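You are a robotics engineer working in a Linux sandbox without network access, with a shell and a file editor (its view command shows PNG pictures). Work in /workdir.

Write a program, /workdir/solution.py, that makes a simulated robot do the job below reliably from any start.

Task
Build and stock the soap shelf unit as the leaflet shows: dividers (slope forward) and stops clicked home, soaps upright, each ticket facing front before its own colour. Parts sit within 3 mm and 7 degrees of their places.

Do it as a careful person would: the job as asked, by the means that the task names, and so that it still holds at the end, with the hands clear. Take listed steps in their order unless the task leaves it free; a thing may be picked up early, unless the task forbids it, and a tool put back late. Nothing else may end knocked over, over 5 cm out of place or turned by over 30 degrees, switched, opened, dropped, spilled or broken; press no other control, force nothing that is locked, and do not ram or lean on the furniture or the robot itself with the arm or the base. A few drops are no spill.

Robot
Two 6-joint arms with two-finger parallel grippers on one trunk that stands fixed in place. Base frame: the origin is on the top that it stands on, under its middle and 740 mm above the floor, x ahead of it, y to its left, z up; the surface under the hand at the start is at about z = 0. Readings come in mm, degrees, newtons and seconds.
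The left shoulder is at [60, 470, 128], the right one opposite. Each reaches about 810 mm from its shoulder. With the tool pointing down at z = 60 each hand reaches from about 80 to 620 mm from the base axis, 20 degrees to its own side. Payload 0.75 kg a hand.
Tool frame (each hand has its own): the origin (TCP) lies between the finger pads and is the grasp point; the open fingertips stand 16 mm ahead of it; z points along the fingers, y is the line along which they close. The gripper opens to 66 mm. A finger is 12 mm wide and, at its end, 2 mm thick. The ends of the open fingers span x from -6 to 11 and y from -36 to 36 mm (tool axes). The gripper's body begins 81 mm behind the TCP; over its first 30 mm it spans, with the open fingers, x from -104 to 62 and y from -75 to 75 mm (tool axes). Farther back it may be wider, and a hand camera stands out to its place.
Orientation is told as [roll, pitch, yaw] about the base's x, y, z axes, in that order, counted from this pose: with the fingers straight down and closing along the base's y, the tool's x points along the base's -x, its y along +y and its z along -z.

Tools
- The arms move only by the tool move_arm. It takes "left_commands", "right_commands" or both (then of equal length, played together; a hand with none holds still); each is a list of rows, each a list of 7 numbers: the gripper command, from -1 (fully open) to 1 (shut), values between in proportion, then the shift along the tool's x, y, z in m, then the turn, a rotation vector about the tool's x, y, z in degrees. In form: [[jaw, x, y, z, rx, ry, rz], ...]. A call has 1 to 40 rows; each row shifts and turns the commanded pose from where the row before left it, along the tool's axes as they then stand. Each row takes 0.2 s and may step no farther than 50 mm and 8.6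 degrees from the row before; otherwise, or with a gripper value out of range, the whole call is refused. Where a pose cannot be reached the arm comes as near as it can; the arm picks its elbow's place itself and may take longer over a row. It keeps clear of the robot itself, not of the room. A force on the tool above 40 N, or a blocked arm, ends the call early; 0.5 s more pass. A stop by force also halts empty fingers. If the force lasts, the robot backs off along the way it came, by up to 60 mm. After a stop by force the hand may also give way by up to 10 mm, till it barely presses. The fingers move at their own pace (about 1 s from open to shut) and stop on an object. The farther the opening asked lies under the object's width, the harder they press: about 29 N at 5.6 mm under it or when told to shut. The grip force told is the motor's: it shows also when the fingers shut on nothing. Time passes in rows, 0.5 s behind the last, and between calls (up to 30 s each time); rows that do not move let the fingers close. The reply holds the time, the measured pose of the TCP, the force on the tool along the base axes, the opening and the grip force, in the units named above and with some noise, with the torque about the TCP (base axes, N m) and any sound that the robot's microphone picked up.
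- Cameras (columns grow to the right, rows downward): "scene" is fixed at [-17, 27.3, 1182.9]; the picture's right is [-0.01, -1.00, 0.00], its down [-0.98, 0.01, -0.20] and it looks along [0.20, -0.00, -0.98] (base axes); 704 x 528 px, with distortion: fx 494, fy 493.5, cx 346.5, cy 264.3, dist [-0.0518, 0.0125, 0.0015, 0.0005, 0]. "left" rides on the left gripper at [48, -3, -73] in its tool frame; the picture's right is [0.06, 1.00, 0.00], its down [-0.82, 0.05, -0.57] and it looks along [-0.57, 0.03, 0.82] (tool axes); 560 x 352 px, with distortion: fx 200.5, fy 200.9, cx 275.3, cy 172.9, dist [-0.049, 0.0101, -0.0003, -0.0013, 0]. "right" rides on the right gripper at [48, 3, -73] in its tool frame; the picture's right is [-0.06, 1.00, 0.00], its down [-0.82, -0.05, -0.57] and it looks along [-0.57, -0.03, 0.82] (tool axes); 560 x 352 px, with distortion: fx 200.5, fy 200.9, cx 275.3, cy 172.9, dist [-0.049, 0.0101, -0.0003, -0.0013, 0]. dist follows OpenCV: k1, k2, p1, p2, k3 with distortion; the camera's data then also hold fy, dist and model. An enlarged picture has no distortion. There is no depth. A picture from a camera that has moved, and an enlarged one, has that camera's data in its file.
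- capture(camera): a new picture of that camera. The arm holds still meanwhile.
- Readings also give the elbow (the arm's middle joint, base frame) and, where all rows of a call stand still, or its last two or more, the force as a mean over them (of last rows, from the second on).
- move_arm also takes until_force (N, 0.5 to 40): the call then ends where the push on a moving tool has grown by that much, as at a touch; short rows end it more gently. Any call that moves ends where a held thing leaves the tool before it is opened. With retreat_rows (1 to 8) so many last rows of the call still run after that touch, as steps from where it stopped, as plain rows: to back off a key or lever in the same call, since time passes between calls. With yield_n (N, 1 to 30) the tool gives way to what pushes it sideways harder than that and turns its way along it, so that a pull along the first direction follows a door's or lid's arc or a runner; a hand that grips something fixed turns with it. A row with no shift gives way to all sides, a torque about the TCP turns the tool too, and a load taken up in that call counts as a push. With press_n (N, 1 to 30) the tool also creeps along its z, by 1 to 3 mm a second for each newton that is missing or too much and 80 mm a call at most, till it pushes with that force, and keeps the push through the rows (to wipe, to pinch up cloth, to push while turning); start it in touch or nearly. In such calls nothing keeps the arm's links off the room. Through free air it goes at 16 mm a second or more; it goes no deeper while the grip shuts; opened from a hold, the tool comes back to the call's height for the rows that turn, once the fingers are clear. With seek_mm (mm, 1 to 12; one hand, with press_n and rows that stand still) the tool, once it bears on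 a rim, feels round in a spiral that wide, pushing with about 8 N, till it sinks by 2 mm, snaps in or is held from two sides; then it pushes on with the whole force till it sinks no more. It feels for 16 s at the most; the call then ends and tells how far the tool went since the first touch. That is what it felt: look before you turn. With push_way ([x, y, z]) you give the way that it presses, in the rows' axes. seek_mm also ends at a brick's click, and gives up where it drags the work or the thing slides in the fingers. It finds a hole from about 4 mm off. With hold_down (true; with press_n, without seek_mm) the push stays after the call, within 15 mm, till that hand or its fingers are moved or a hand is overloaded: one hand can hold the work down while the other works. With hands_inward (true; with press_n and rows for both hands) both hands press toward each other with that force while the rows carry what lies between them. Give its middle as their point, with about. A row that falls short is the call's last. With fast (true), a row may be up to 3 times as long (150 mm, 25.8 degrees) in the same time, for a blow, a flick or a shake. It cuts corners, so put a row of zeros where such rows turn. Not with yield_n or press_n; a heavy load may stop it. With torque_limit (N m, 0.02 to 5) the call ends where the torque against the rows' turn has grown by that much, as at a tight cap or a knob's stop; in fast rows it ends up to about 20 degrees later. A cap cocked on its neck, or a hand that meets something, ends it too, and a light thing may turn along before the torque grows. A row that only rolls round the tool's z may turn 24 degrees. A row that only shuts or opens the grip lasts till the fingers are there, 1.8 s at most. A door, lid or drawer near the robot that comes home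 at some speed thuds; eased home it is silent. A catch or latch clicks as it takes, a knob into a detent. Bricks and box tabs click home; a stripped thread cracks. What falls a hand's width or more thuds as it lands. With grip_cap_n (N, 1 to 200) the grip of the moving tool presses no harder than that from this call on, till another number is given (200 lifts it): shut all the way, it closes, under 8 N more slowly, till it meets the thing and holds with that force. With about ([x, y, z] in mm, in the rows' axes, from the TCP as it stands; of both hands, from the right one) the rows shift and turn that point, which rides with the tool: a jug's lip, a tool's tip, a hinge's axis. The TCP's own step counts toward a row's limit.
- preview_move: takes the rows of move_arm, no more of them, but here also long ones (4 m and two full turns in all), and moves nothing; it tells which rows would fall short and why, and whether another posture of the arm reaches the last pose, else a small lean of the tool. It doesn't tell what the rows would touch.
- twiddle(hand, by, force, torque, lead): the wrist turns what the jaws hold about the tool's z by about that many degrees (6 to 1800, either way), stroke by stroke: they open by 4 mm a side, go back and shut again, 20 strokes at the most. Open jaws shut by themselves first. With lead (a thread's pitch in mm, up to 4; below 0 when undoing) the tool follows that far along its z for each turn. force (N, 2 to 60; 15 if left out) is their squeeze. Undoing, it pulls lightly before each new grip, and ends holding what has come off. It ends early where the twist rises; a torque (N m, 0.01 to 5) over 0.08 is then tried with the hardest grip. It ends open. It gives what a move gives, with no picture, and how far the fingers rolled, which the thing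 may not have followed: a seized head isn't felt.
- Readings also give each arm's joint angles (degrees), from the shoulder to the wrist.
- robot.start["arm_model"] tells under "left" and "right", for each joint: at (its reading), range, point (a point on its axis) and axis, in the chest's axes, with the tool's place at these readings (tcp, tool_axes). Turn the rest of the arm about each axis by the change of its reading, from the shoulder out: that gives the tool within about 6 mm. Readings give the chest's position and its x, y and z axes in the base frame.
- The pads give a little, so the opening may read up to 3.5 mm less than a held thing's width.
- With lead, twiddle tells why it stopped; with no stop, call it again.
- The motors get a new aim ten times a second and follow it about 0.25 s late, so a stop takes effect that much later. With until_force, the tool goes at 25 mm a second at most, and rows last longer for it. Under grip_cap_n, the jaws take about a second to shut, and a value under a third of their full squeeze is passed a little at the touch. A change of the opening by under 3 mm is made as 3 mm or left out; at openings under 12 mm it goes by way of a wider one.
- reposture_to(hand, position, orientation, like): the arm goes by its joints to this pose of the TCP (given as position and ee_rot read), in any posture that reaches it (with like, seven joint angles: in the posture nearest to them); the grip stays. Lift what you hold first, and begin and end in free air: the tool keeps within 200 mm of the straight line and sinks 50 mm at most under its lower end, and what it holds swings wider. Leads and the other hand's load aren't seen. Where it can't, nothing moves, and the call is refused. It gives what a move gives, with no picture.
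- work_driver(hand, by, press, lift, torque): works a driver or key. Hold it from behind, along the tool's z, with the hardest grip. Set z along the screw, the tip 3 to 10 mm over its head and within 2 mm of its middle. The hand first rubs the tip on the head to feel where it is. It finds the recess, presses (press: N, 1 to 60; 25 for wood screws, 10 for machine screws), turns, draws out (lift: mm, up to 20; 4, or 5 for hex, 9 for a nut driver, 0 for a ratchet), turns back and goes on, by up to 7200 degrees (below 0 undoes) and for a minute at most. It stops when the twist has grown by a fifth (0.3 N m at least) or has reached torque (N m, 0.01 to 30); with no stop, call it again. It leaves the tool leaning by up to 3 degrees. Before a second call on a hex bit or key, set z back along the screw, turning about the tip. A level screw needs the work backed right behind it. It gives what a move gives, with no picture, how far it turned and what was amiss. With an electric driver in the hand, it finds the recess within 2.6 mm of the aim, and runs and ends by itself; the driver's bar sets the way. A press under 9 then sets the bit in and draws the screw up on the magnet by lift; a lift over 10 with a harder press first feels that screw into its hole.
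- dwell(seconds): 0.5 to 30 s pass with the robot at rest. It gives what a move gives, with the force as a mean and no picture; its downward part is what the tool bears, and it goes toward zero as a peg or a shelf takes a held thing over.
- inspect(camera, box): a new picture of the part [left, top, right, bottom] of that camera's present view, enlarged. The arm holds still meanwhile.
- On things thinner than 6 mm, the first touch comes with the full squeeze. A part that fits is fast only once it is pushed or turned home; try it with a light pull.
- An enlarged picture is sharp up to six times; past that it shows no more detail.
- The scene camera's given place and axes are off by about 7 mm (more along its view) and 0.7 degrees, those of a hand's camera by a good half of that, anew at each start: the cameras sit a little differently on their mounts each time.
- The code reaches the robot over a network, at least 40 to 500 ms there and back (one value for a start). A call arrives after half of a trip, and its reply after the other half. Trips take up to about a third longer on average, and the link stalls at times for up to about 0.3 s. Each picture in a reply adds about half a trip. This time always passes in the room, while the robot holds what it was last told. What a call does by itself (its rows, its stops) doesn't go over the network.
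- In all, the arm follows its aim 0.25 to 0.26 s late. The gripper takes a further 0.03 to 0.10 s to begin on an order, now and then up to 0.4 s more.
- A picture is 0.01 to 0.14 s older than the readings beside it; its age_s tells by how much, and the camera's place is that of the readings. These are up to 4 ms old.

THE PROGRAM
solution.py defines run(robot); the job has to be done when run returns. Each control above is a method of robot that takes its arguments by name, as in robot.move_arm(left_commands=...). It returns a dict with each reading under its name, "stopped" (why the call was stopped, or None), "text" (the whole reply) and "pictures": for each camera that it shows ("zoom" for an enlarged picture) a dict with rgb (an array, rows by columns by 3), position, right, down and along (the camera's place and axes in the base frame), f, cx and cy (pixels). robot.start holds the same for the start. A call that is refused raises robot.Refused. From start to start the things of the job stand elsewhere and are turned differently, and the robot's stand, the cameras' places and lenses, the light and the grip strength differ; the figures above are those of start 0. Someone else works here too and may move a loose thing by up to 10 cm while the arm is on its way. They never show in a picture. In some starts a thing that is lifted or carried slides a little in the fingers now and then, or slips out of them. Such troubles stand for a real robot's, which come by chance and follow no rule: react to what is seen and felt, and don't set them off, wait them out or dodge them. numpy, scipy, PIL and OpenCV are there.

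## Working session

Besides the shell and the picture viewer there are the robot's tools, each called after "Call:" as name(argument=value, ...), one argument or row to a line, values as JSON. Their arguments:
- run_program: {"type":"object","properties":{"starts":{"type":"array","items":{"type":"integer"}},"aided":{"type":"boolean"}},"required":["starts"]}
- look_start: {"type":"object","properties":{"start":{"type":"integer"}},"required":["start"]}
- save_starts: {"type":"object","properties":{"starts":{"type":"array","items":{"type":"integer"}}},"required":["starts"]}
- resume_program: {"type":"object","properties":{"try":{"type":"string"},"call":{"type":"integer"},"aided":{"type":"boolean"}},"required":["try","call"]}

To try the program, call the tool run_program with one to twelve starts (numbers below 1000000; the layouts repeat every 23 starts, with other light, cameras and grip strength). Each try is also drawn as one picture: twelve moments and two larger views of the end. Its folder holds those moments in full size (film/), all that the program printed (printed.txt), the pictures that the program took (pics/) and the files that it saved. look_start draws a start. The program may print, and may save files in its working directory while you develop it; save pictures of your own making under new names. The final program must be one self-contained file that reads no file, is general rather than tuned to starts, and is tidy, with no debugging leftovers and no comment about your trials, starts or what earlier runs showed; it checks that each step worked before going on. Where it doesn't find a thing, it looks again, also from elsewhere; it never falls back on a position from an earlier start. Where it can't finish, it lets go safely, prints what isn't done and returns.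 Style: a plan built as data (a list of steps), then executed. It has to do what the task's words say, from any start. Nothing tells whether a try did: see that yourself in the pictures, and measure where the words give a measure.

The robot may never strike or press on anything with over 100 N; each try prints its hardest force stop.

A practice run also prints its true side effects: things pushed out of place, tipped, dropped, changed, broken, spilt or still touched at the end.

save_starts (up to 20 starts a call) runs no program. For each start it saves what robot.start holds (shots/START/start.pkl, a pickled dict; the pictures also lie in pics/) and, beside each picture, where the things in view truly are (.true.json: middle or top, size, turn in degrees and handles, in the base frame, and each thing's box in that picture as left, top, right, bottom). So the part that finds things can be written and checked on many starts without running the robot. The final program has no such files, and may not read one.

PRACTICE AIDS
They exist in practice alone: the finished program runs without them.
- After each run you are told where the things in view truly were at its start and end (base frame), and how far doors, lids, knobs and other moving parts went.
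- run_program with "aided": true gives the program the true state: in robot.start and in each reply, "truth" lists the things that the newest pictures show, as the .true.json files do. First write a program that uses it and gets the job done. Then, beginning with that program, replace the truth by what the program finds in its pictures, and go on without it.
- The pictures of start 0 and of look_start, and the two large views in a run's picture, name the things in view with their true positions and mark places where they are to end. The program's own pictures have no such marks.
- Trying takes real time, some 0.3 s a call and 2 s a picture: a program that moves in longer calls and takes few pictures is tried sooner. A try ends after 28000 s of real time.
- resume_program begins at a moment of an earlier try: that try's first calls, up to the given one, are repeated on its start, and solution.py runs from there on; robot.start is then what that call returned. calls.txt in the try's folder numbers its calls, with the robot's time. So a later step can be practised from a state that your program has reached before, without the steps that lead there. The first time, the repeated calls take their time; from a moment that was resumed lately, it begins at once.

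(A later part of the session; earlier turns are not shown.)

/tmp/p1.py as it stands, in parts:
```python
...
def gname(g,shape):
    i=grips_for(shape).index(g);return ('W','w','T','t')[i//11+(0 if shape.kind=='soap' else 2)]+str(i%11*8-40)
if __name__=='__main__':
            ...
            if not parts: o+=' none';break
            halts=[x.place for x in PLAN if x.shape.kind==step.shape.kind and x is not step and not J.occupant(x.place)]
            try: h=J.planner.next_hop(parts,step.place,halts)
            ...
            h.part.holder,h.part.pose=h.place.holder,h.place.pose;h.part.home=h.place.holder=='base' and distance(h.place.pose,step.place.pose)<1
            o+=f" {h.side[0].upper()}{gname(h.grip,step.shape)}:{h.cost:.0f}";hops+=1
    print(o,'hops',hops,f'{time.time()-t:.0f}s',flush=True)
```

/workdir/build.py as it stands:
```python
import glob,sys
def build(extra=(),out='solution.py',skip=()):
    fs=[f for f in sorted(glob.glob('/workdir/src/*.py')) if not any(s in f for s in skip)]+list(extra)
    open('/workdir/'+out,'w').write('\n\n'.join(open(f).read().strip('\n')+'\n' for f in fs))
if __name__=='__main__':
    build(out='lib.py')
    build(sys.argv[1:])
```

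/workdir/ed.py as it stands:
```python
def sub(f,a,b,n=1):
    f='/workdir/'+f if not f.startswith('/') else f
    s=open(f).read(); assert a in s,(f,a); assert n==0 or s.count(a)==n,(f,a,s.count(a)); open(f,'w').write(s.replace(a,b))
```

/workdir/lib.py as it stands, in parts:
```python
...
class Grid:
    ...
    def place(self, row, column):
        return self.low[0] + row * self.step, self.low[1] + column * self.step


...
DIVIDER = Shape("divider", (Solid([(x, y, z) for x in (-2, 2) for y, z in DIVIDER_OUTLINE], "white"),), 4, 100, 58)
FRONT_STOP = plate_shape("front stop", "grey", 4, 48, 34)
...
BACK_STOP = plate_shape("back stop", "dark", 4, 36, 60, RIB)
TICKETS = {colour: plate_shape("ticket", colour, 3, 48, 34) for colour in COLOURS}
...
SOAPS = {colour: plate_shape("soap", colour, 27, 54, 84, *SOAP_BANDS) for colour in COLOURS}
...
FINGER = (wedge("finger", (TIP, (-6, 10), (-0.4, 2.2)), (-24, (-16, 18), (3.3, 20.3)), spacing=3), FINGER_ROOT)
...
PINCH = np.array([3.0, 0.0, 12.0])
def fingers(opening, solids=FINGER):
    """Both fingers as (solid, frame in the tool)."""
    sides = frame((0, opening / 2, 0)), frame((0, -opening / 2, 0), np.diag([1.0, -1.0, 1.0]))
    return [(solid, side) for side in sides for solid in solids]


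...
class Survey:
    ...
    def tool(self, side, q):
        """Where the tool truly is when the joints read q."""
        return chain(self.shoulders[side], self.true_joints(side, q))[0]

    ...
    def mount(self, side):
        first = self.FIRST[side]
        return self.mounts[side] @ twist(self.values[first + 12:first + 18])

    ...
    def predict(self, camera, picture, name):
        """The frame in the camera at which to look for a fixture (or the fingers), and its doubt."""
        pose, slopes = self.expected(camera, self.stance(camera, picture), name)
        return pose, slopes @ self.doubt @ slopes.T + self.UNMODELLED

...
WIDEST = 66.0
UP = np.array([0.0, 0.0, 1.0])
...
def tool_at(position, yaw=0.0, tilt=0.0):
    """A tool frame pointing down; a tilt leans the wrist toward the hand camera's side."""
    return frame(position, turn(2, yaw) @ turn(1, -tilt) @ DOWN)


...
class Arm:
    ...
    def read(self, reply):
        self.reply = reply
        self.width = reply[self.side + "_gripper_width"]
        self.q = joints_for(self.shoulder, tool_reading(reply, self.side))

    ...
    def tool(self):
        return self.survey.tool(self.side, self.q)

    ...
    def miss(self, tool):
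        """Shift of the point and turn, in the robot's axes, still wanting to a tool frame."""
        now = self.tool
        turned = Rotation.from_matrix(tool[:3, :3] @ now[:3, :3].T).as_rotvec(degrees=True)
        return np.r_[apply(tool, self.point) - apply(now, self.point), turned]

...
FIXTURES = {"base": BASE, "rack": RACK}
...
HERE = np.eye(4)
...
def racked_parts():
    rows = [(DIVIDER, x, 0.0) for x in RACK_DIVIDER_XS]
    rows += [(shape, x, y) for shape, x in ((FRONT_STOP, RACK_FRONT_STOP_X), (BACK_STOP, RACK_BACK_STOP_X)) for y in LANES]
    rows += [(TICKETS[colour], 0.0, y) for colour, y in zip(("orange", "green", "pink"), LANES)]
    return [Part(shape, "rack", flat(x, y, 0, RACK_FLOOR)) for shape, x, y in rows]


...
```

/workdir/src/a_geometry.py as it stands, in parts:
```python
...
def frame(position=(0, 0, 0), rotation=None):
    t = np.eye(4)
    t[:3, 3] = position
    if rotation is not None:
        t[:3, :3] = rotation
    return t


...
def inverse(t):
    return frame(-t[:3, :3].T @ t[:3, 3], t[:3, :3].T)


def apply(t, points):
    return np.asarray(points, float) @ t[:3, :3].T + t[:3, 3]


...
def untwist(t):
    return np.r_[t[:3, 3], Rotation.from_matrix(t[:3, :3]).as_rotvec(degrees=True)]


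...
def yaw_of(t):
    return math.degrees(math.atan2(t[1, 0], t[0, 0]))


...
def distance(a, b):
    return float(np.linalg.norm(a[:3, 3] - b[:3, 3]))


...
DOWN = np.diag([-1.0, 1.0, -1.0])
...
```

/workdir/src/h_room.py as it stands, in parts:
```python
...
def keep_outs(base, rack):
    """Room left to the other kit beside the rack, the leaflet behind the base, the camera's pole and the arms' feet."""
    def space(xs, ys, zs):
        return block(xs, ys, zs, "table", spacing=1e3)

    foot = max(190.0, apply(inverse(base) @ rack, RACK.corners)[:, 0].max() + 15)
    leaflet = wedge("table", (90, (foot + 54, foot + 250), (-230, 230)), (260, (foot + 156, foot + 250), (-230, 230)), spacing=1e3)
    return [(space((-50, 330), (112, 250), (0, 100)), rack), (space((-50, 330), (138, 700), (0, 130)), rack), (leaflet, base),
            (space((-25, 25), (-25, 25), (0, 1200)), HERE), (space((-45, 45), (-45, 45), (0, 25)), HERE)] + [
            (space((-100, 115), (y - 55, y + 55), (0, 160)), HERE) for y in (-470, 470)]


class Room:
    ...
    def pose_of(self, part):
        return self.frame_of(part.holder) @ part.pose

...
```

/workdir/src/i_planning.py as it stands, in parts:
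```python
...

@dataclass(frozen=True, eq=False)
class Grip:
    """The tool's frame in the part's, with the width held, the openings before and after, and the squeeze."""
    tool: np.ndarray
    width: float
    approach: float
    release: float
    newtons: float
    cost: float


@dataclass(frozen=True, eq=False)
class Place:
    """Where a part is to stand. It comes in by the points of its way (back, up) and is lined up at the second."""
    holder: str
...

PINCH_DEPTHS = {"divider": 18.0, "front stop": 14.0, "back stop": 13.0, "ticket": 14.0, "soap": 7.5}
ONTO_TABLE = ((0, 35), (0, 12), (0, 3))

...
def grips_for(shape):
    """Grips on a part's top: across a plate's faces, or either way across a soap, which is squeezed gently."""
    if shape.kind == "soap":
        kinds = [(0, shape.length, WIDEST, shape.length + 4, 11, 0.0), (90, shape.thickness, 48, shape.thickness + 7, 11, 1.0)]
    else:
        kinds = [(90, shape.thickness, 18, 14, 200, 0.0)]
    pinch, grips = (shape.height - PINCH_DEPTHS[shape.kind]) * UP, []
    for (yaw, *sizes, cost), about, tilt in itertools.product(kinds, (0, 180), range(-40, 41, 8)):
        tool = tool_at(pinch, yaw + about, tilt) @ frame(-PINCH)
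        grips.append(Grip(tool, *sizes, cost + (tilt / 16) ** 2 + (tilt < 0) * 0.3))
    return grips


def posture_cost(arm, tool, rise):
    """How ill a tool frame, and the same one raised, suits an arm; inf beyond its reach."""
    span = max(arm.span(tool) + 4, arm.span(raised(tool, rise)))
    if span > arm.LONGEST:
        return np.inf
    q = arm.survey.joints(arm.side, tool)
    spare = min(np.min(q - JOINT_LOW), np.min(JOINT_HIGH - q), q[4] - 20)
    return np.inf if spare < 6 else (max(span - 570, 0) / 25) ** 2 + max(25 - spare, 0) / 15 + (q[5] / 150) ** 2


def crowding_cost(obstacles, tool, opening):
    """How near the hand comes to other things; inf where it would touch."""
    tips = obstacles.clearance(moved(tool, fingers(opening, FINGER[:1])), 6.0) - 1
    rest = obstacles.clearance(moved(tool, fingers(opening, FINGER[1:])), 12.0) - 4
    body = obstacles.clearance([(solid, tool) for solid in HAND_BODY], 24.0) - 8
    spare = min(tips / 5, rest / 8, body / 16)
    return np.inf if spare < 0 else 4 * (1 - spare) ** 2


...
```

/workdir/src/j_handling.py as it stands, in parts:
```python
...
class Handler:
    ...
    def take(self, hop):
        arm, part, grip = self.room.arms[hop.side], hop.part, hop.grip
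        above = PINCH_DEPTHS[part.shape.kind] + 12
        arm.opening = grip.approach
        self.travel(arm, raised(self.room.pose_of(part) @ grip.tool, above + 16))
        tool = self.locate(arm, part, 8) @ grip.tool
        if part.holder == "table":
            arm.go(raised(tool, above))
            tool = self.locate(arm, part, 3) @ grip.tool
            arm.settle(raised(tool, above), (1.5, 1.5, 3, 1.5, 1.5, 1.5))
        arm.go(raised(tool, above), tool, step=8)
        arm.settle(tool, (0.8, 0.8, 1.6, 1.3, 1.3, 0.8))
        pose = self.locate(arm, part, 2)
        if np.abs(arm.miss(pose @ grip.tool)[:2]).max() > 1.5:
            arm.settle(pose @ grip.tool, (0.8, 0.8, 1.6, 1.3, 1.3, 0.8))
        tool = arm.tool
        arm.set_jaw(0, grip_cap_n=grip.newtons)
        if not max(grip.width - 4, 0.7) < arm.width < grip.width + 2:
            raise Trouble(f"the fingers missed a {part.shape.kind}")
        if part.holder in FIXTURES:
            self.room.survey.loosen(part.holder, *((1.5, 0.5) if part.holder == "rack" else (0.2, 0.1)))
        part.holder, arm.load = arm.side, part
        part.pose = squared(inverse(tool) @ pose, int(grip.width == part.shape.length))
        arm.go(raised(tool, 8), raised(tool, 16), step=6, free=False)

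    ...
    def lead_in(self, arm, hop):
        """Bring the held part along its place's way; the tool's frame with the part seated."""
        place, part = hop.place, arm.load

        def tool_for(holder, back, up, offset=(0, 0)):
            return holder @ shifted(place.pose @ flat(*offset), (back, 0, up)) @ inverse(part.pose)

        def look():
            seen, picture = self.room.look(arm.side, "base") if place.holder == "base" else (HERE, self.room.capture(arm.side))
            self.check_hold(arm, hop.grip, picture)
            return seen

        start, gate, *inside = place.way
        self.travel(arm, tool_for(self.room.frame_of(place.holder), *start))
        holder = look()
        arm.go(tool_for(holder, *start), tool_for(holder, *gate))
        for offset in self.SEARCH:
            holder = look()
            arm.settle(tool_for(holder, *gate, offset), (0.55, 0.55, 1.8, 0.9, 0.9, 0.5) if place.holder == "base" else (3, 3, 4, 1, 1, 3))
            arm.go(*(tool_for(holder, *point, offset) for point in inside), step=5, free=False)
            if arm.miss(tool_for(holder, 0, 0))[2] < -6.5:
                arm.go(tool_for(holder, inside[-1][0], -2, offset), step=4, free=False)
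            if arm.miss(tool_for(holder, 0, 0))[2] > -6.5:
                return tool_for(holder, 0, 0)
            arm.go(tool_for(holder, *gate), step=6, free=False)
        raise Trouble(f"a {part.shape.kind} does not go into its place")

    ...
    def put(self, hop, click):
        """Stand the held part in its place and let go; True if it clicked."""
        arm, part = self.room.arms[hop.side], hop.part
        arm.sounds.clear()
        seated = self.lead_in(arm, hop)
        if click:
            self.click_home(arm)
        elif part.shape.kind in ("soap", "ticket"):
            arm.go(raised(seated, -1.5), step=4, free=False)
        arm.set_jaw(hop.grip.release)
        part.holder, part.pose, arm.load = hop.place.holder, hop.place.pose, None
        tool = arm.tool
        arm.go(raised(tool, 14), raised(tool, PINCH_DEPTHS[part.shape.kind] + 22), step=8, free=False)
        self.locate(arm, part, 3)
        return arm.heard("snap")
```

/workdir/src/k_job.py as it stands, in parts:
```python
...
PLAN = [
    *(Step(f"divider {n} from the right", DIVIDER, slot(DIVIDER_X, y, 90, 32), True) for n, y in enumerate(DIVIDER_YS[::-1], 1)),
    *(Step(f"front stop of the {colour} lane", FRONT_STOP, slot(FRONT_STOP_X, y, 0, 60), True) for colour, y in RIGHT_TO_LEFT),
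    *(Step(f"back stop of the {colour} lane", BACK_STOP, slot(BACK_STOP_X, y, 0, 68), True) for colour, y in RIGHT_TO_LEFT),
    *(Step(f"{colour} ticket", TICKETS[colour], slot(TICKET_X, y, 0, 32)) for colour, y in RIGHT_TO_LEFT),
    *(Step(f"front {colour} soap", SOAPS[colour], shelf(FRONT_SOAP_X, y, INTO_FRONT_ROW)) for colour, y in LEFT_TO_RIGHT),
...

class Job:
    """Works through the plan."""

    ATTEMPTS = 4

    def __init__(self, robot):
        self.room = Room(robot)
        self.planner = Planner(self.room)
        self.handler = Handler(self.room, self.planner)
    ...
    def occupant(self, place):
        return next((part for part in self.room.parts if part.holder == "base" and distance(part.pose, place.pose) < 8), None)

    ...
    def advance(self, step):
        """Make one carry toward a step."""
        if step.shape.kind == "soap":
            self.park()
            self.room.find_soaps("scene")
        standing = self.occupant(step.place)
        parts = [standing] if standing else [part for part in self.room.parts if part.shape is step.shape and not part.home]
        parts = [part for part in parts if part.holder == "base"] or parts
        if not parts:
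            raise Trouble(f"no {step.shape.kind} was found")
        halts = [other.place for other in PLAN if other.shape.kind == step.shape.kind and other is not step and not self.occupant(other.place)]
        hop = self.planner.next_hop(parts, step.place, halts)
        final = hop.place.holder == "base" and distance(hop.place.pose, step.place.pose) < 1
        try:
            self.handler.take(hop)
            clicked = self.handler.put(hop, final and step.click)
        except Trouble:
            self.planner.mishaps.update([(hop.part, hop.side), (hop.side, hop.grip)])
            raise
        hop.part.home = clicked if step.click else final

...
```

```bash
cd /workdir && df -h /workdir | tail -1; ls runs/006_start4/pics/*.png | wc -l; du -sh runs/006_start4/*; python3 - <<'E'
from ed import sub
sub('src/h_room.py','(112, 250), (0, 100))','(112, 250), (0, 94))')
sub('src/h_room.py','(138, 700), (0, 130))','(138, 700), (0, 122))')
s=open('src/i_planning.py').read()
i=s.index('@dataclass(frozen=True, eq=False)\nclass Grip');j=s.index('@dataclass(frozen=True, eq=False)\nclass Place')
s=s[:i]+'''@dataclass(frozen=True, eq=False)
class Grip:
    """A way to hold a part by its top: the width held, how far down, the openings before and after, the squeeze."""
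    yaw: float
    width: float
    depth: float
    approach: float
    release: float
    newtons: float
    cost: float
    tool: np.ndarray = None


'''+s[j:]
s=s.replace('''PINCH_DEPTHS = {"divider": 18.0, "front stop": 14.0, "back stop": 13.0, "ticket": 14.0, "soap": 7.5}
''','''TILTS = (-32, -24, -16, -10, -5, 0, 5, 10, 16, 24, 32, 40)
''')
i=s.index('    if shape.kind == "soap":\n        kinds');j=s.index('def posture_cost')
s=s[:i]+'''    if shape.kind == "soap":
        kinds = [Grip(0, shape.length, 15, WIDEST, shape.length + 5, 11, 0.0), Grip(0, shape.length, 6, WIDEST, shape.length + 3, 11, 1.5),
                 Grip(90, shape.thickness, 15, 48, shape.thickness + 7, 11, 0.0)]
    else:
        kinds = [Grip(90, shape.thickness, 18 if shape is DIVIDER else 13.5, 18, 14, 200, 0.0)]
    return [replace(kind, tool=tool_at((shape.height - kind.depth) * UP, kind.yaw + about, tilt) @ frame(-PINCH),
                    cost=kind.cost + (tilt / 16) ** 2 + 0.3 * (tilt < 0))
            for kind, about, tilt in itertools.product(kinds, (0, 180), TILTS)]


'''+s[j:]
s=s.replace('fingers(opening, FINGER[:1])), 6.0) - 1','fingers(opening, FINGER[:1])), 5.0)')
open('src/i_planning.py','w').write(s)
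sub('src/j_handling.py','PINCH_DEPTHS[part.shape.kind] + 12','grip.depth + 12')
sub('src/j_handling.py','PINCH_DEPTHS[part.shape.kind] + 22','hop.grip.depth + 22')
sub('/tmp/p1.py',"i=grips_for(shape).index(g);return ('W','w','T','t')[i//11+(0 if shape.kind=='soap' else 2)]+str(i%11*8-40)","i=grips_for(shape).index(g);return 'WwSsTt'[i//12+(0 if shape.kind=='soap' else 4)]+str(TILTS[i%12])")
E
python3 build.py; (python3 /tmp/p1.py 0 1 2 3 4 > /tmp/o1 2>&1 & python3 /tmp/p1.py 5 6 8 13 19 > /tmp/o2 2>&1; wait; cat /tmp/o1 /tmp/o2)
cat > exp/trace.py <<'E'
import pickle as _pk, time as _tm, traceback as _tb
_LOG=open('log.txt','w');_STATE={'n':0,'t':0.0,'job':None,'log':[],'truth':None}
def say(*a):
    _LOG.write('%4d %5.0f '%(_STATE['n'],_STATE['t'])+' '.join(np.array2string(np.round(np.asarray(x,float),1)+0.0,precision=1,suppress_small=True,max_line_width=200) if isinstance(x,np.ndarray) else f'{x:.2f}' if isinstance(x,float) else str(x) for x in a)+'\n');_LOG.flush()
def _shape(s): return next((n for n,v in dict(DIVIDER=DIVIDER,FRONT_STOP=FRONT_STOP,BACK_STOP=BACK_STOP,**{'T'+k:v for k,v in TICKETS.items()},**{'S'+k:v for k,v in SOAPS.items()}).items() if v is s))
def _snap():
    j=_STATE['job']
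    if j is None: return None
    R=j.room
    return dict(values=R.survey.values.copy(),doubt=R.survey.doubt.astype(np.float32),fixtures=set(R.survey.fixtures),parts=[(_shape(p.shape),p.holder,p.pose.copy(),p.home) for p in R.parts],arms={s:dict(q=a.q.copy(),aim=a.aim.copy(),width=a.width,opening=a.opening,leads=a.leads.copy()) for s,a in R.arms.items()})
class Recorder:
    def __init__(s,r): s._r=r;s.start=r.start;s.Refused=r.Refused;s._add('start',{},r.start)
    def _add(s,name,k,r):
        c=dict(r)
        if isinstance(c.get('pictures'),dict): c['pictures']={n:{a:b for a,b in p.items() if a!='rgb'} for n,p in c['pictures'].items()}
        _STATE['t']=c.get('time',_STATE['t']);_STATE['truth']=c.get('truth') or _STATE['truth']
        if name=='move_arm':
            if r['stopped'] or r.get('heard') or 'out of reach' in r['text']: say('  !!',r['stopped'],r.get('heard'),[l for l in r['text'].split('\n') if 'reach' in l or 'short' in l])
            c.pop('text');k={a:(np.array(b,np.float32) if 'commands' in a else b) for a,b in k.items()}
        _STATE['log'].append((name,k,c,_snap() if name!='move_arm' else None))
    def __getattr__(s,name):
        f=getattr(s._r,name)
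        def g(**k):
            r=f(**k);_STATE['n']+=1;s._add(name,k,r);return r
        return g
def _wrap(cls,name,after=None,before=None):
    if not hasattr(cls,name): return
    f=getattr(cls,name)
    def g(*a,**k):
        c=before(*a,**k) if before else None
        try: r=f(*a,**k)
        except Trouble as e:
            if not getattr(e,'said',0): say('TROUBLE',name,e);e.said=1
            raise
        if after: after(r,c,*a,**k)
        return r
    setattr(cls,name,g)
def _gname(g,shape):
    return '%d/%.0f/%.0f'%(g.width,g.depth,math.degrees(math.asin(-g.tool[2,0])))+' yaw %.0f'%yaw_of(g.tool@frame((0,0,0),DOWN))
def _true(part,R):
    T=_STATE['truth']
    if not T: return ''
    c=apply(R.pose_of(part),(0,0,part.shape.height/2));m=min((t for t in T if part.shape.kind in t['name']),key=lambda t:np.linalg.norm(t['centre']-c),default=None)
    return '' if m is None or np.linalg.norm(m['centre']-c)>40 else 'true-believed %s yaw %s tilt %s'%(np.round(m['centre']-c,1),m['yaw'],m['tilt'])
_wrap(Job,'__init__',lambda r,c,j,*a:_STATE.update(job=j))
_wrap(Job,'carry_out',lambda r,c,j,s:say('STEP END',s.name,r),lambda j,s:say('STEP',s.name))
_wrap(Planner,'next_hop',lambda h,c,p,*a,**k:say('HOP',h.side,h.part.holder,h.part.pose[:2,3],'->',h.place.holder,h.place.pose[:2,3],_gname(h.grip,h.part.shape),float(h.cost)))
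_wrap(Room,'fit_fixture',lambda f,c,R,cam,p,n,*a:say('  fit',cam,n,untwist(inverse(R.survey.predict(cam,p,n)[0])@f.pose),f.seen,f.share))
_wrap(Room,'fit_part',lambda f,c,R,cam,p,part,d,pose=None,**k:say('  part',part.shape.kind,untwist(inverse(R.pose_of(part) if pose is None else pose)@f.pose),f.seen,f.share,_true(part,R)))
_wrap(Room,'fit_fingers',lambda f,c,R,s,w:say('  fingers',s,f.seen,f.share,R.survey.mount(s)[:3,3]))
_wrap(Room,'find_soaps',lambda f,c,R,*a,**k:say('soaps',[(_shape(p.shape)[1],*p.pose[:2,3].round().astype(int).tolist(),round(yaw_of(p.pose))) for p in R.parts if p.holder=='table']))
_wrap(Arm,'settle',lambda r,c,a,t,*x,**k:say('  settle',_STATE['n']-c[1],c[0],'->',a.miss(t)),lambda a,t,*x,**k:(a.miss(t),_STATE['n']))
_wrap(Arm,'go',lambda r,c,a,*t,**k:say('  go',a.miss(t[-1])))
_wrap(Handler,'travel',lambda r,c,h,a,t:say('  travel',a.miss(t)))
_wrap(Arm,'push',lambda r,c,a,n:say('  push',n,untwist(inverse(c)@a.tool),np.array(a.reply[a.side+'_ft_force'])),lambda a,n:a.tool)
_wrap(Arm,'set_jaw',lambda r,c,a,o,**k:say('  jaw',o,a.width,a.reply[a.side+'_gripper_force'],untwist(inverse(c)@a.tool)),lambda a,o,**k:a.tool)
_wrap(Handler,'take',lambda r,c,h,hop:say('  held',untwist(hop.grip.tool@hop.part.pose)))
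_wrap(Handler,'check_hold',lambda r,c,h,a,*x:say('  hold',a.width,_true(a.load,h.room)))
_wrap(Handler,'put',lambda r,c,h,hop,*x:say('  put',r))
_run=run
def run(robot):
    t0=_tm.time()
    try: _run(Recorder(robot))
    except Exception: say(_tb.format_exc());print(_tb.format_exc()[-400:])
    finally:
        say('END real %.0f cpu %.0f'%(_tm.time()-t0,_tm.process_time()));_STATE['log'].append(('end',{},{},_snap()));_pk.dump(_STATE['log'],open('log.pkl','wb'))
E
python3 build.py exp/trace.py && cd /tmp && python3 -c "import sys;sys.path.insert(0,'/workdir');import solution"
```

```text
/dev/vda        252G  1.7G   80G   3% /
104
8.0K	runs/006_start4/calls.txt
3.0M	runs/006_start4/film
1.3M	runs/006_start4/film.png
27M	runs/006_start4/log.pkl
24K	runs/006_start4/log.txt
27M	runs/006_start4/pics
0	runs/006_start4/printed.txt
52K	runs/006_start4/solution.py
0 base [ 288. -149.] rack [132.  97.] soaps 6: | RT16:2 | RT16:3 | RT24:5 | Lt10:1 | RT0:4 | RT5:5 | FAIL | RT0:0 | RT10:1 | RT24:4 | RT16:4 | RT0:0 | RT5:0 | Rw0:0 | RT0:0 | RT0:0 | Rw0:0 | RS-10:6 | Rs0:3 hops 18 1s
1 base [283.   3.] rack [145. 277.] soaps 6: | Lt24:5 | Lt0:0 | Lt0:0 | Lt0:0 | Lt0:4 | Lt0:4 | Lt0:4 | Lt10:1 | Lt0:0 | Lt-5:1 | Lt-5:4 | Lt0:0 | Lt0:0 | RT16:1 | Rt0:0 | RT5:0 | RW0:7 Lw0:0 | Rs0:4 | Rs-16:7 hops 20 4s
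2 base [ 279. -103.] rack [199. 173.] soaps 6: | Lt0:8 Rt0:0 | Lt0:8 Rt0:0 | Lt10:2 | Lt0:0 | Lt0:11 RT0:1 | Lt0:11 RT0:1 | Lt0:4 | RT16:2 | Lt16:3 | Lt0:3 | Lt-5:9 RT0:0 | RT10:1 | Lt0:0 | Rt0:0 | Rt0:0 | Rt0:0 | RW0:0 | RS0:3 | Rs0:4 hops 24 2s
3 base [ 284. -151.] rack [184.  89.] soaps 6: | Rt-16:4 | RT24:6 | Lt10:8 Rt0:0 | Lt10:1 | RT0:4 | RT5:6 | FAIL | RT5:0 | RT16:1 | RT32:6 | RT16:4 | RT0:0 | RT10:0 | Rw0:0 | Rt0:0 | Rt0:0 | Rw0:1 | Rs-10:6 | RS0:3 hops 19 2s
4 base [290. -50.] rack [204. 184.] soaps 6: | Lt0:8 Rt0:0 | Lt24:4 | Lt0:0 | Lt0:0 | Lt0:11 RT0:1 | Lt0:4 | Lt0:4 | RT24:3 | Lt10:1 | Lt-5:1 | Lt-10:8 RT0:0 | Lt5:0 | Lt0:0 | Lt0:0 | Rt0:0 | RT0:0 | RW0:1 | Rs0:4 | Rs0:4 hops 22 2s
5 base [289.   3.] rack [155. 255.] soaps 6: | Lt5:8 Rt0:0 | Lt5:0 | Lt0:0 | Lt0:0 | Lt0:5 | Lt0:4 | Lt0:4 | Lt10:1 | Lt0:0 | Lt-5:1 | Lt-5:3 | Lt0:0 | Lt0:0 | RT16:1 | RT0:0 | RT0:0 | Rw5:8 LW0:0 | Rs-5:5 | RS0:4 hops 21 3s
6 base [282. -49.] rack [190. 225.] soaps 6: | Lt0:8 Rt0:0 | Lt16:3 | Lt0:0 | Lt0:0 | Lt0:11 RT0:1 | Lt0:4 | Lt0:4 | Lt24:3 | Lt10:1 | Lt-5:1 | Lt-10:8 RT0:0 | Lt0:0 | Lt0:0 | Rw0:0 | Rt0:0 | RT-16:2 | Rw0:1 | Rs0:4 | Rs-16:9 hops 22 3s
8 base [290. -53.] rack [158. 225.] soaps 6: | Lt0:8 Rt0:0 | Lt24:4 | Lt0:0 | Lt0:0 | Lt0:11 RT0:1 | Lt0:4 | Lt0:4 | Lt24:4 | Lt10:1 | Lt-5:1 | Lt-10:8 RT0:0 | Lt5:0 | Lt0:0 | RT0:0 | RT0:0 | RT16:1 | RW0:1 | LW0:11 Rs0:3 | Rs-16:10 hops 23 4s
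13 base [284. -93.] rack [230. 127.] soaps 6: | Lt0:8 Rt0:0 | Lt0:8 Rt0:0 | Lt10:2 | Lt0:0 | RT5:5 | Lt5:7 | Lt0:4 | RT16:1 | Lt16:2 | Lt0:2 | Lt-10:9 RT0:0 | RT5:0 | Lt0:0 | RT0:0 | RT0:0 | RT0:0 | RW0:0 | Rs0:5 | Rs0:3 hops 22 2s
19 base [287.   1.] rack [143. 255.] soaps 6: | Lt5:8 Rt0:0 | Lt5:0 | Lt0:0 | Lt0:0 | Lt0:5 | Lt0:4 | Lt0:4 | Lt10:1 | Lt0:0 | Lt-5:1 | Lt-5:3 | Lt0:0 | Lt0:0 | RT10:1 | Rt0:0 | RT0:0 | Rw5:8 LW0:0 | Ls0:4 | RS16:7 hops 21 4s
```

```bash
cd /workdir && python3 - <<'E'
from ed import sub
sub('src/i_planning.py','18 if shape is DIVIDER else 13.5, 18, 14','18 if shape is DIVIDER else 12, 16, 13')
sub('src/j_handling.py','''self.room.look(arm.side, "base") if place.holder == "base" else (HERE''','''self.room.look(arm.side, place.holder) if place.holder in FIXTURES else (HERE''')
sub('src/j_handling.py','''if place.holder == "base" else (3, 3''','''if place.holder in FIXTURES else (3, 3''')
sub('src/k_job.py','''class Job:''','''RACK_SLOTS = [(part.shape.kind, Place("rack", part.pose, ((0, 68), (0, 13), (0, 2)))) for part in racked_parts()]
SLOTS = [(step.shape.kind, step.place) for step in PLAN] + RACK_SLOTS


class Job:''')
sub('src/k_job.py','part.holder == "base" and distance(part.pose, place.pose) < 8','part.holder == place.holder and distance(part.pose, place.pose) < 8')
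sub('src/k_job.py','''[other.place for other in PLAN if other.shape.kind == step.shape.kind and other is not step and not self.occupant(other.place)]''','''[place for kind, place in SLOTS if kind == step.shape.kind and place is not step.place and not self.occupant(place)]''')
sub('/tmp/p1.py',"[x.place for x in PLAN if x.shape.kind==step.shape.kind and x is not step and not J.occupant(x.place)]","[x for kk,x in SLOTS if kk==step.shape.kind and x is not step.place and not J.occupant(x)]")
sub('/tmp/p1.py',''':{h.cost:.0f}"''',''':{h.cost:.0f}{'' if h.place.holder=='base' else h.place.holder[0]}"''')
E
python3 build.py exp/trace.py; (python3 /tmp/p1.py 0 1 2 3 > /tmp/o1 2>&1 & python3 /tmp/p1.py 4 5 13 > /tmp/o2 2>&1; wait; cat /tmp/o1 /tmp/o2)
```

```text
0 base [ 288. -149.] rack [132.  97.] soaps 6: | RT16:2 | RT16:3 | RT24:4 | Lt10:1 | RT0:2 | RT5:4 | Lt0:13r RT0:2 | RT0:0 | RT10:1 | RT24:4 | RT16:3 | RT0:0 | RT5:0 | Rw0:0 | RT0:0 | RT0:0 | Rw0:0 | RS-10:6 | Rs0:3 hops 20 2s
1 base [283.   3.] rack [145. 277.] soaps 6: | Lt24:5 | Lt0:0 | Lt0:0 | Lt0:0 | Lt0:3 | Lt0:2 | Lt0:3 | Lt10:1 | Lt0:0 | Lt-5:1 | Lt-5:4 | Lt0:0 | Lt0:0 | RT16:1 | Rt0:0 | RT5:0 | RW0:7t Lw0:0 | Rs0:4 | Rs-16:7 hops 20 4s
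2 base [ 279. -103.] rack [199. 173.] soaps 6: | Lt0:8 Rt0:0 | Lt0:8 Rt0:0 | Lt10:2 | Lt0:0 | RT10:7 | Lt10:7 | Lt0:3 | RT16:2 | Lt16:3 | Lt0:3 | Lt-5:9 RT0:0 | Lt10:1 | Lt0:0 | Rt0:0 | Rt0:0 | Rt0:0 | RW0:0 | RS0:3 | Rs0:4 hops 22 3s
3 base [ 284. -151.] rack [184.  89.] soaps 6: | Rt-16:4 | RT24:6 | Lt10:8 Rt0:0 | Lt10:1 | RT0:2 | RT5:4 | Lt0:13r RT0:2 | RT5:0 | RT16:1 | RT32:5 | RT16:3 | RT0:0 | RT10:0 | Rw0:0 | Rt0:0 | Rt0:0 | Rw0:1 | Rs-10:6 | RS0:3 hops 21 2s
4 base [290. -50.] rack [204. 184.] soaps 6: | Lt0:8 Rt0:0 | Lt24:4 | Lt0:0 | Lt0:0 | Lt0:10 RT0:0 | Lt0:3 | Lt0:3 | RT24:3 | Lt10:1 | Lt-5:1 | Lt-10:8 RT0:0 | Lt5:0 | Lt0:0 | Lt0:0 | Rt0:0 | RT0:0 | RW0:1 | Rs0:4 | Rs0:4 hops 22 2s
5 base [289.   3.] rack [155. 255.] soaps 6: | Lt5:8 Rt0:0 | Lt5:0 | Lt0:0 | Lt0:0 | Lt0:3 | Lt0:2 | Lt0:3 | Lt10:1 | Lt0:0 | Lt-5:1 | Lt0:3 | Lt0:0 | Lt0:0 | RT16:1 | RT0:0 | RT0:0 | Rw5:8t LW0:0 | Rs-5:5 | RS0:4 hops 21 3s
13 base [284. -93.] rack [230. 127.] soaps 6: | Lt0:8 Rt0:0 | Lt0:8 Rt0:0 | Lt10:2 | Lt0:0 | RT5:4 | Lt5:5 | Lt0:3 | RT16:1 | Lt16:2 | Lt0:2 | Lt-10:8 RT0:0 | RT5:0 | Lt0:0 | RT0:0 | RT0:0 | RT0:0 | RW0:0 | Rs0:5 | Rs0:3 hops 22 2s
```

Call:
run_program(
  starts=[4,0,5],
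  aided=true,
)

```text
start 4: the program ran to its end; ended at 686 s after 446 calls; force stops 1, the hardest at 40 N; side effects: soaps rose1 is still touched; picture: runs/007_start4/film.png
truly, at the start (base frame, mm): green price ticket middle [204.0, 184.0, 23.0], turned -84.0 degrees; green soap carton middle [148.0, -48.0, 42.0], turned -72.0 degrees; green soap carton middle [242.0, -231.0, 42.0], turned -126.0 degrees; pink price ticket middle [211.0, 120.0, 23.0], turned -84.0 degrees; pink soap carton middle [51.0, -216.0, 42.0], turned -129.0 degrees; pink soap carton middle [402.0, -229.0, 42.0], turned 28.0 degrees; orange price ticket middle [197.0, 248.0, 23.0], turned -84.0 degrees; orange soap carton middle [191.0, -372.0, 42.0], turned 143.0 degrees; orange soap carton middle [426.0, -133.0, 42.0], turned 161.0 degrees; divider middle [333.0, 198.0, 35.0], turned -174.0 degrees; divider middle [369.0, 201.0, 35.0], turned -174.0 degrees; divider middle [405.0, 205.0, 35.0], turned -174.0 degrees; divider middle [441.0, 209.0, 35.0], turned -174.0 degrees; front stop middle [237.0, 252.0, 23.0], turned -84.0 degrees; back stop middle [284.0, 257.0, 36.0], turned -84.0 degrees; front stop middle [244.0, 188.0, 23.0], turned -84.0 degrees
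truly, at the end (base frame, mm): green price ticket middle [226.0, 16.0, 26.0], turned -90.0 degrees; green soap carton middle [270.0, 18.0, 60.0], turned -90.0 degrees; green soap carton middle [242.0, -231.0, 42.0], turned -126.0 degrees; pink price ticket middle [226.0, -48.0, 26.0], turned -90.0 degrees; pink soap carton middle [51.0, -216.0, 42.0], turned -129.0 degrees; pink soap carton middle [274.0, -45.0, 141.0], turned 90.0 degrees; orange price ticket middle [225.0, -112.0, 26.0], turned -90.0 degrees; orange soap carton middle [191.0, -372.0, 42.0], turned 143.0 degrees; orange soap carton middle [426.0, -133.0, 42.0], turned 161.0 degrees; divider middle [291.0, -145.0, 38.0], turned -90.0 degrees; divider middle [291.0, -81.0, 38.0], turned -90.0 degrees; divider middle [291.0, -17.0, 38.0], turned -90.0 degrees; divider middle [291.0, 47.0, 38.0], turned -90.0 degrees; front stop middle [254.0, 15.0, 26.0], turned -90.0 degrees; back stop middle [322.0, 15.0, 39.0], turned -90.0 degrees; front stop middle [254.0, -49.0, 26.0], turned -90.0 degrees
 lead_in
    holder = look()
  File "solution.py", line 1398, in look
    seen, picture = self.room.look(arm.side, place.holder) if place.holder in FIXTURES else (HERE, self.room.capture(arm.side))
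                    ~~~~~~~~~~~~~~^^^^^^^^^^^^^^^^^^^^^^^^
  File "solution.py", line 1094, in look
    raise Trouble(f"the {name} is not where it was")
<run_path>.Trouble: the base is not where it was

start 0: the program ran to its end; ended at 689 s after 422 calls; force stops 0; side effects: none; picture: runs/007_start0/film.png
truly, at the start (base frame, mm): green price ticket middle [132.0, 97.0, 23.0], turned -87.0 degrees; green soap carton middle [265.0, -370.0, 42.0], turned 88.0 degrees; green soap carton middle [381.0, -375.0, 42.0], turned 115.0 degrees; pink price ticket middle [136.0, 33.0, 23.0], turned -87.0 degrees; pink soap carton middle [181.0, -407.0, 42.0], turned -68.0 degrees; pink soap carton middle [413.0, -188.0, 42.0], turned -95.0 degrees; orange price ticket middle [129.0, 161.0, 23.0], turned -87.0 degrees; orange soap carton middle [292.0, -462.0, 42.0], turned 179.0 degrees; orange soap carton middle [404.0, -503.0, 42.0], turned 58.0 degrees; divider middle [262.0, 104.0, 35.0], turned -177.0 degrees; divider middle [298.0, 106.0, 35.0], turned -177.0 degrees; divider middle [334.0, 108.0, 35.0], turned -177.0 degrees; divider middle [370.0, 110.0, 35.0], turned -177.0 degrees; front stop middle [169.0, 163.0, 23.0], turned -87.0 degrees; back stop middle [216.0, 166.0, 36.0], turned -87.0 degrees; front stop middle [172.0, 99.0, 23.0], turned -87.0 degrees
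truly, at the end (base frame, mm): green price ticket middle [226.0, -86.0, 26.0], turned -90.0 degrees; green soap carton middle [265.0, -370.0, 42.0], turned 88.0 degrees; green soap carton middle [271.0, -88.0, 60.0], turned 90.0 degrees; pink price ticket middle [226.0, -148.0, 30.0], turned -90.0 degrees; pink soap carton middle [271.0, -150.0, 60.0], turned -90.0 degrees; pink soap carton middle [413.0, -188.0, 42.0], turned -95.0 degrees; orange price ticket middle [225.0, -214.0, 26.0], turned -90.0 degrees; orange soap carton middle [292.0, -462.0, 42.0], turned 179.0 degrees; orange soap carton middle [272.0, -212.0, 60.0], turned 89.0 degrees; divider middle [292.0, -246.0, 38.0], turned -90.0 degrees; divider middle [292.0, -182.0, 38.0], turned -90.0 degrees; divider middle [292.0, -118.0, 38.0], turned -90.0 degrees; divider middle [292.0, -54.0, 38.0], turned -90.0 degrees; front stop middle [255.0, -86.0, 26.0], turned -90.0 degrees; back stop middle [323.0, -86.0, 39.0], turned -90.0 degrees; front stop middle [255.0, -150.0, 26.0], turned -90.0 degrees
lution.py", line 1541, in run
    if not job.carry_out(step):
           ~~~~~~~~~~~~~^^^^^^
  File "solution.py", line 1576, in g
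    try: r=f(*a,**k)
           ~^^^^^^^^
  File "solution.py", line 1533, in carry_out
    self.advance(step)
    ~~~~~~~~~~~~^^^^^^
  File "solution.py", line 1518, in advance
    raise Trouble(f"no {step.shape.kind} was found")
<run_path>.Trouble: no soap was found

start 5: the program ran to its end; ended at 378 s after 226 calls; force stops 1, the hardest at 40 N; side effects: none; picture: runs/007_start5/film.png
truly, at the start (base frame, mm): green price ticket middle [155.0, 255.0, 23.0], turned -87.0 degrees; green soap carton middle [433.0, -110.0, 42.0], turned 81.0 degrees; green soap carton middle [420.0, -193.0, 42.0], turned -174.0 degrees; pink price ticket middle [159.0, 192.0, 23.0], turned -87.0 degrees; pink soap carton middle [120.0, -11.0, 42.0], turned 113.0 degrees; pink soap carton middle [335.0, -236.0, 42.0], turned 178.0 degrees; orange price ticket middle [152.0, 319.0, 23.0], turned -87.0 degrees; orange soap carton middle [248.0, -243.0, 42.0], turned -134.0 degrees; orange soap carton middle [351.0, -376.0, 42.0], turned -130.0 degrees; divider middle [285.0, 263.0, 35.0], turned -177.0 degrees; divider middle [321.0, 265.0, 35.0], turned -177.0 degrees; divider middle [357.0, 267.0, 35.0], turned -177.0 degrees; divider middle [393.0, 269.0, 35.0], turned -177.0 degrees; front stop middle [191.0, 322.0, 23.0], turned -87.0 degrees; back stop middle [239.0, 324.0, 36.0], turned -87.0 degrees; front stop middle [195.0, 258.0, 23.0], turned -87.0 degrees
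truly, at the end (base frame, mm): green price ticket middle [153.0, 256.0, 23.0], turned -87.0 degrees; green soap carton middle [433.0, -110.0, 42.0], turned 81.0 degrees; green soap carton middle [420.0, -193.0, 42.0], turned -174.0 degrees; pink price ticket middle [157.0, 192.0, 23.0], turned -87.0 degrees; pink soap carton middle [120.0, -11.0, 42.0], turned 113.0 degrees; pink soap carton middle [335.0, -236.0, 42.0], turned 178.0 degrees; orange price ticket middle [150.0, 320.0, 23.0], turned -87.0 degrees; orange soap carton middle [248.0, -243.0, 42.0], turned -134.0 degrees; orange soap carton middle [351.0, -376.0, 42.0], turned -130.0 degrees; divider middle [292.0, -96.0, 38.0], turned -90.0 degrees; divider middle [292.0, -32.0, 38.0], turned -90.0 degrees; divider middle [292.0, 32.0, 38.0], turned -90.0 degrees; divider middle [292.0, 96.0, 38.0], turned -90.0 degrees; front stop middle [255.0, 64.0, 26.0], turned -90.0 degrees; back stop middle [237.0, 325.0, 36.0], turned -87.0 degrees; front stop middle [255.0, 0.0, 26.0], turned -90.0 degrees
ance
    clicked = self.handler.put(hop, final and step.click)
  File "solution.py", line 1576, in g
    try: r=f(*a,**k)
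           ~^^^^^^^^
  File "solution.py", line 1436, in put
    self.locate(arm, part, 3)
    ~~~~~~~~~~~^^^^^^^^^^^^^^
  File "solution.py", line 1355, in locate
    raise Trouble(f"a {part.shape.kind} is not where it was")
<run_path>.Trouble: a back stop is not where it was
```

```bash
cd /workdir; sed -n 1,95p runs/007_start4/log.txt | cut -c1-170; tail -1 runs/007_start*/log.txt
```

```text
   4     7   fit scene base [-1.  -1.2 -3.4 -0.6  0.4  0.6] 1355 0.76
   5     7   fit scene rack [10.5  5.1  1.4  0.1 -0.2  0.6] 1904 0.86
   6    13   travel [ 1.3 -1.4  1.2  0.2  0.2  0.1]
   8    13   fingers right 139 0.99 [ 43.3   1.5 -74.1]
   8    13   fit right base [ 5.3 64.7 -1.2 -0.4  0.  -3.1] 1039 0.59
   8    13   fit right base [ 1.9  0.8 -0.8 -0.2 -0.1 -3. ] 1436 0.88
   8    13   fit right base [ -1.5 -63.2  -0.5  -0.2  -0.4  -3.1] 945 0.82
   9    18   travel [-1.4  1.   0.1  0.5  0.8  0. ]
  10    18   fit right base [-1.7  0.   0.3  0.1  0.   0.1] 1138 0.88
  11    22   travel [-0.5  0.2  0.5  0.2  0.   0.3]
  12    22   fit right base [ 0.9  0.  -0.4 -0.4  0.2  0. ] 1222 0.78
  14    32   travel [ 1.5  1.3 -3.3  0.   0.6 -0.1]
  16    32   fingers left 105 0.75 [ 48.   -4.7 -76.2]
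  16    32   fit left base [-2.7 61.4  2.5 -1.1  1.9  2. ] 877 0.76
  16    32   fit left base [-0.4 -2.6  3.5 -1.1  2.   2. ] 1432 0.89
  16    32   fit left base [  1.8 -67.1   4.4  -1.5   2.    2.1] 948 0.56
  17    36   travel [ 1.8  2.   0.  -0.3  0.4  0.7]
  18    36   fit left base [ 0.6 -3.6  1.1 -0.5 -0.8  0.1] 1121 0.82
  19    40   travel [ 1.6  1.8  1.4 -0.2  0.1  0.2]
  20    40   fit left base [-0.6  1.2 -0.8 -0.1  0.   0.1] 1155 0.71
  23    45   part soap [ 2.6  0.1 -0.4  0.3  0.9  4.9] 188 0.51 true-believed [0.7 3.9 0. ] yaw -126.0 tilt 0
  24    45   part soap [-1.6  1.8  0.   0.1  0.1 -1.6] 90 0.45 true-believed [1.8 1.8 0. ] yaw -72.0 tilt 0
  25    45   part soap [ 3.1  2.3 -0.6  0.1 -0.3  7.7] 192 0.52 true-believed [0.1 2.4 0. ] yaw 28.0 tilt 0
  26    45   part soap [1.4 1.  0.  0.4 0.3 1.3] 147 0.45 true-believed [2.2 2.  0. ] yaw -129.0 tilt 0
  27    45   part soap [ 0.1 -1.3 -0.9 -0.2  0.2  0.8] 327 0.90 true-believed [3.7 0.4 0. ] yaw 161.0 tilt 0
  28    45   part soap [-1.7  0.8 -0.5 -0.2  0.5  2.3] 231 0.62 true-believed [1.8 1.3 0. ] yaw 143.0 tilt 0
  28    45 soaps [('g', 239, -233, 145), ('p', 399, -229, 118), ('o', 424, -134, 71), ('o', 188, -374, 52)]
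  28    45 STEP divider 1 from the right
  28    45 HOP left rack [130.   0.] -> base [ 9.1 32. ] 4/18/-0 yaw -90 7.59
  29    51   travel [ 1.4  0.4  1.1  0.  -0.2 -0.1]
  30    51   fit left rack [ 2.1 -1.1  3.2 -0.3  0.6  0.2] 1008 0.91
  30    51   part divider [ 0.2  0.  -0.1  0.1 -0.2  0. ] 175 1.00 true-believed [ 3.7 -1.7  0. ] yaw -174.0 tilt 0
  31    54   go [-2.1  3.3 -3.1  0.5  0.4  0.3]
  32    55   settle 1 [-2.1  3.3 -3.1  0.5  0.4  0.3] -> [-0.4  0.7 -0.8  0.   0.2 -0.2]
  33    55   fit left rack [ 0.   0.5  0.3 -0.1  0.1  0.1] 766 0.90
  33    55   part divider [ 0.1 -0.1  0.1  0.   0.   0. ] 166 0.95 true-believed [ 3.8 -2.   0. ] yaw -174.0 tilt 0
  34    57   jaw 0 2.80 32.90 [ 0.1 -0.2  0.1  0.   0.   0.1]
  35    59   go [ 0.9 -0.6  0.5 -0.1 -0.1  0.2]
  35    59   held [ 0.   1.3 -0.9  0.1  0.   0. ]
  36    64   travel [-2.6  1.2 -3.9  0.3  0.6 -0.3]
  37    64   fit left base [-0.5 -1.   0.1  0.  -0.2  0.1] 833 0.79
  37    64   hold 2.80 true-believed [ 3.3 -0.3  0.3] yaw -89.0 tilt 1
  38    66   go [-0.9  0.  -0.6  0.1 -0.1 -0.1]
  39    66   fit left base [-0.1 -0.5  0.2  0.  -0.1  0. ] 794 0.86
  39    66   hold 2.80 true-believed [ 2.8 -0.3  0.5] yaw -89.0 tilt 0
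  40    68   settle 1 [-0.7 -0.2 -0.4  0.1 -0.1 -0.1] -> [-0.4 -0.1  0.4  0.1 -0.1  0. ]
  41    69   go [ 0.7 -0.8 -0.4 -0.2  0.   0.2]
  42    71   jaw 13 12.80 0.20 [ 0.1  0.2  0.4 -0.1  0.1  0. ]
  43    73   go [ 0.5 -0.6  2.6 -0.5 -0.2  0. ]
  44    73   fit left base [-0.3 -0.4  0.1 -0.2 -0.2  0. ] 854 0.75
  44    73   part divider [ 0.  -0.7  0.8  0.2  0.2 -0.3] 116 0.66 true-believed [3.3 0.6 1. ] yaw -90.0 tilt 2
  44    73   put False
  44    73 HOP right base [ 9.1 32. ] -> base [  9.1 -96. ] 4/18/-0 yaw -90 0.33
  46    85   travel [ 0.4 -0.3 -1.5 -0.2  1.2 -0.4]
  47    85   fit right base [-1.2  0.1 -0.7 -0.5 -0.1 -0.1] 894 0.84
  47    85   part divider [ 0.  -0.3  0.9 -0.1  0.1 -0.1] 144 1.00 true-believed [ 1.4 -0.1  1. ] yaw -90.0 tilt 2
  48    88   go [-1.2  1.  -0.3  0.5  0.5 -0.3]
  49    88   settle 1 [-1.2  1.  -0.3  0.5  0.5 -0.3] -> [-0.6  0.  -1.4  0.4  0.3 -0.2]
  50    88   fit right base [-0.3  0.2 -0.2  0.   0.   0. ] 800 0.94
  50    88   part divider [ 0.1 -0.7  1.   0.   0.   0. ] 140 1.00 true-believed [ 1.3 -0.1  1. ] yaw -90.0 tilt 2
  51    90   jaw 0 2.80 32.40 [-0.5  0.5 -0.4 -0.2 -0.1  0. ]
  52    92   go [-1.1 -0.8  2.6  0.2  0.2  0. ]
  52    92   held [ 0.   1.  -1.5  0.5  0.   0. ]
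  53    95   travel [-0.1  0.1  2.9  0.3 -0.4  0.3]
  54    95   fit right base [-0.5 -0.5  0.5  0.2  0.1  0.1] 732 0.92
  54    95   hold 2.80 true-believed [ 0.4 -0.5  1. ] yaw -90.0 tilt 2
  55    97   go [ 0.4  0.9  1.1  0.3 -0.2 -0.1]
  56    97   fit right base [-0.1  0.1  0.1  0.3 -0.1 -0.1] 581 0.84
  56    97   hold 2.80 true-believed [ 0.3 -1.2  2. ] yaw -90.0 tilt 2
  57    98   settle 1 [ 0.3  1.3  0.7  0.4 -0.3 -0.2] -> [-0.5  0.   0.7  0.2 -0.1 -0.2]
  58   100   go [0.2 0.5 0.9 0.1 0.  0.3]
  59   101   push 12 [ 0.4 -0.5  2.2  0.  -0.1 -0.1] [ 6.1  7.  18.1]
  60   102   !! None snap []
  60   102   push 18 [ 0.3  0.5  1.1 -0.1 -0.1 -0.1] [ 9.2 11.6 29.2]
  61   103   push 0 [ 0.1  0.1 -0.2 -0.1 -0.1  0. ] [-3.2 -6.6 -8.6]
  62   105   jaw 13 12.80 0.00 [-0.3  0.9 -0.1 -0.2 -0.1  0. ]
  63   107   go [-1.4 -2.2 -3.1 -0.3  0.3  0. ]
  64   107   fit right base [ 0.   0.1  0.2  0.1 -0.3 -0.1] 1036 0.89
  64   107   part divider [-0.2  0.2  0.1 -0.1  0.3 -0.1] 172 0.98 true-believed [-0.  -1.4  0. ] yaw -90.0 tilt 0
  64   107   put True
  64   107 STEP END divider 1 from the right True
  64   107 STEP divider 2 from the right
  64   107 HOP left rack [166.   0.] -> base [  9.1 -32. ] 4/18/16 yaw -90 3.18
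  66   116   travel [ 5.   1.5  3.3 -0.4 -1.  -0.3]
  67   116   fit left rack [ 0.9 -0.2  0.1 -0.1  0.   0.1] 855 0.92
  67   116   part divider [ 0.1 -0.1  0.1  0.  -0.2  0. ] 162 0.98 true-believed [-0.2 -3.1  0. ] yaw -174.0 tilt 0
  68   119   go [-1.   5.5 -3.9  0.4  0.6  0.8]
  70   121   settle 2 [-1.   5.5 -3.9  0.4  0.6  0.8] -> [-0.8 -0.3  0.5  0.5  0.   0. ]
  71   121   fit left rack [ 0.1  0.5  0.  -0.1  0.   0.1] 436 0.84
  71   121   part divider [ 0.3 -0.1  0.  -0.1 -0.3  0. ] 163 0.92 true-believed [-0.2 -3.5  0. ] yaw -174.0 tilt 0
  72   123   jaw 0 2.80 32.40 [ 0.  -0.1  0.   0.   0.   0. ]
  73   125   go [ 0.8 -1.2  2.4 -0.1 -0.1  0.2]
  73   125   held [0.  0.8 0.5 0.5 0.  0. ]
  74   129   travel [-4.2  2.4 -8.2  0.6  0.9  0.1]
  75   129   fit left base [-0.2 -0.2 -0.6  0.2  0.  -0.1] 791 0.83tail: option used in invalid context -- 1
```

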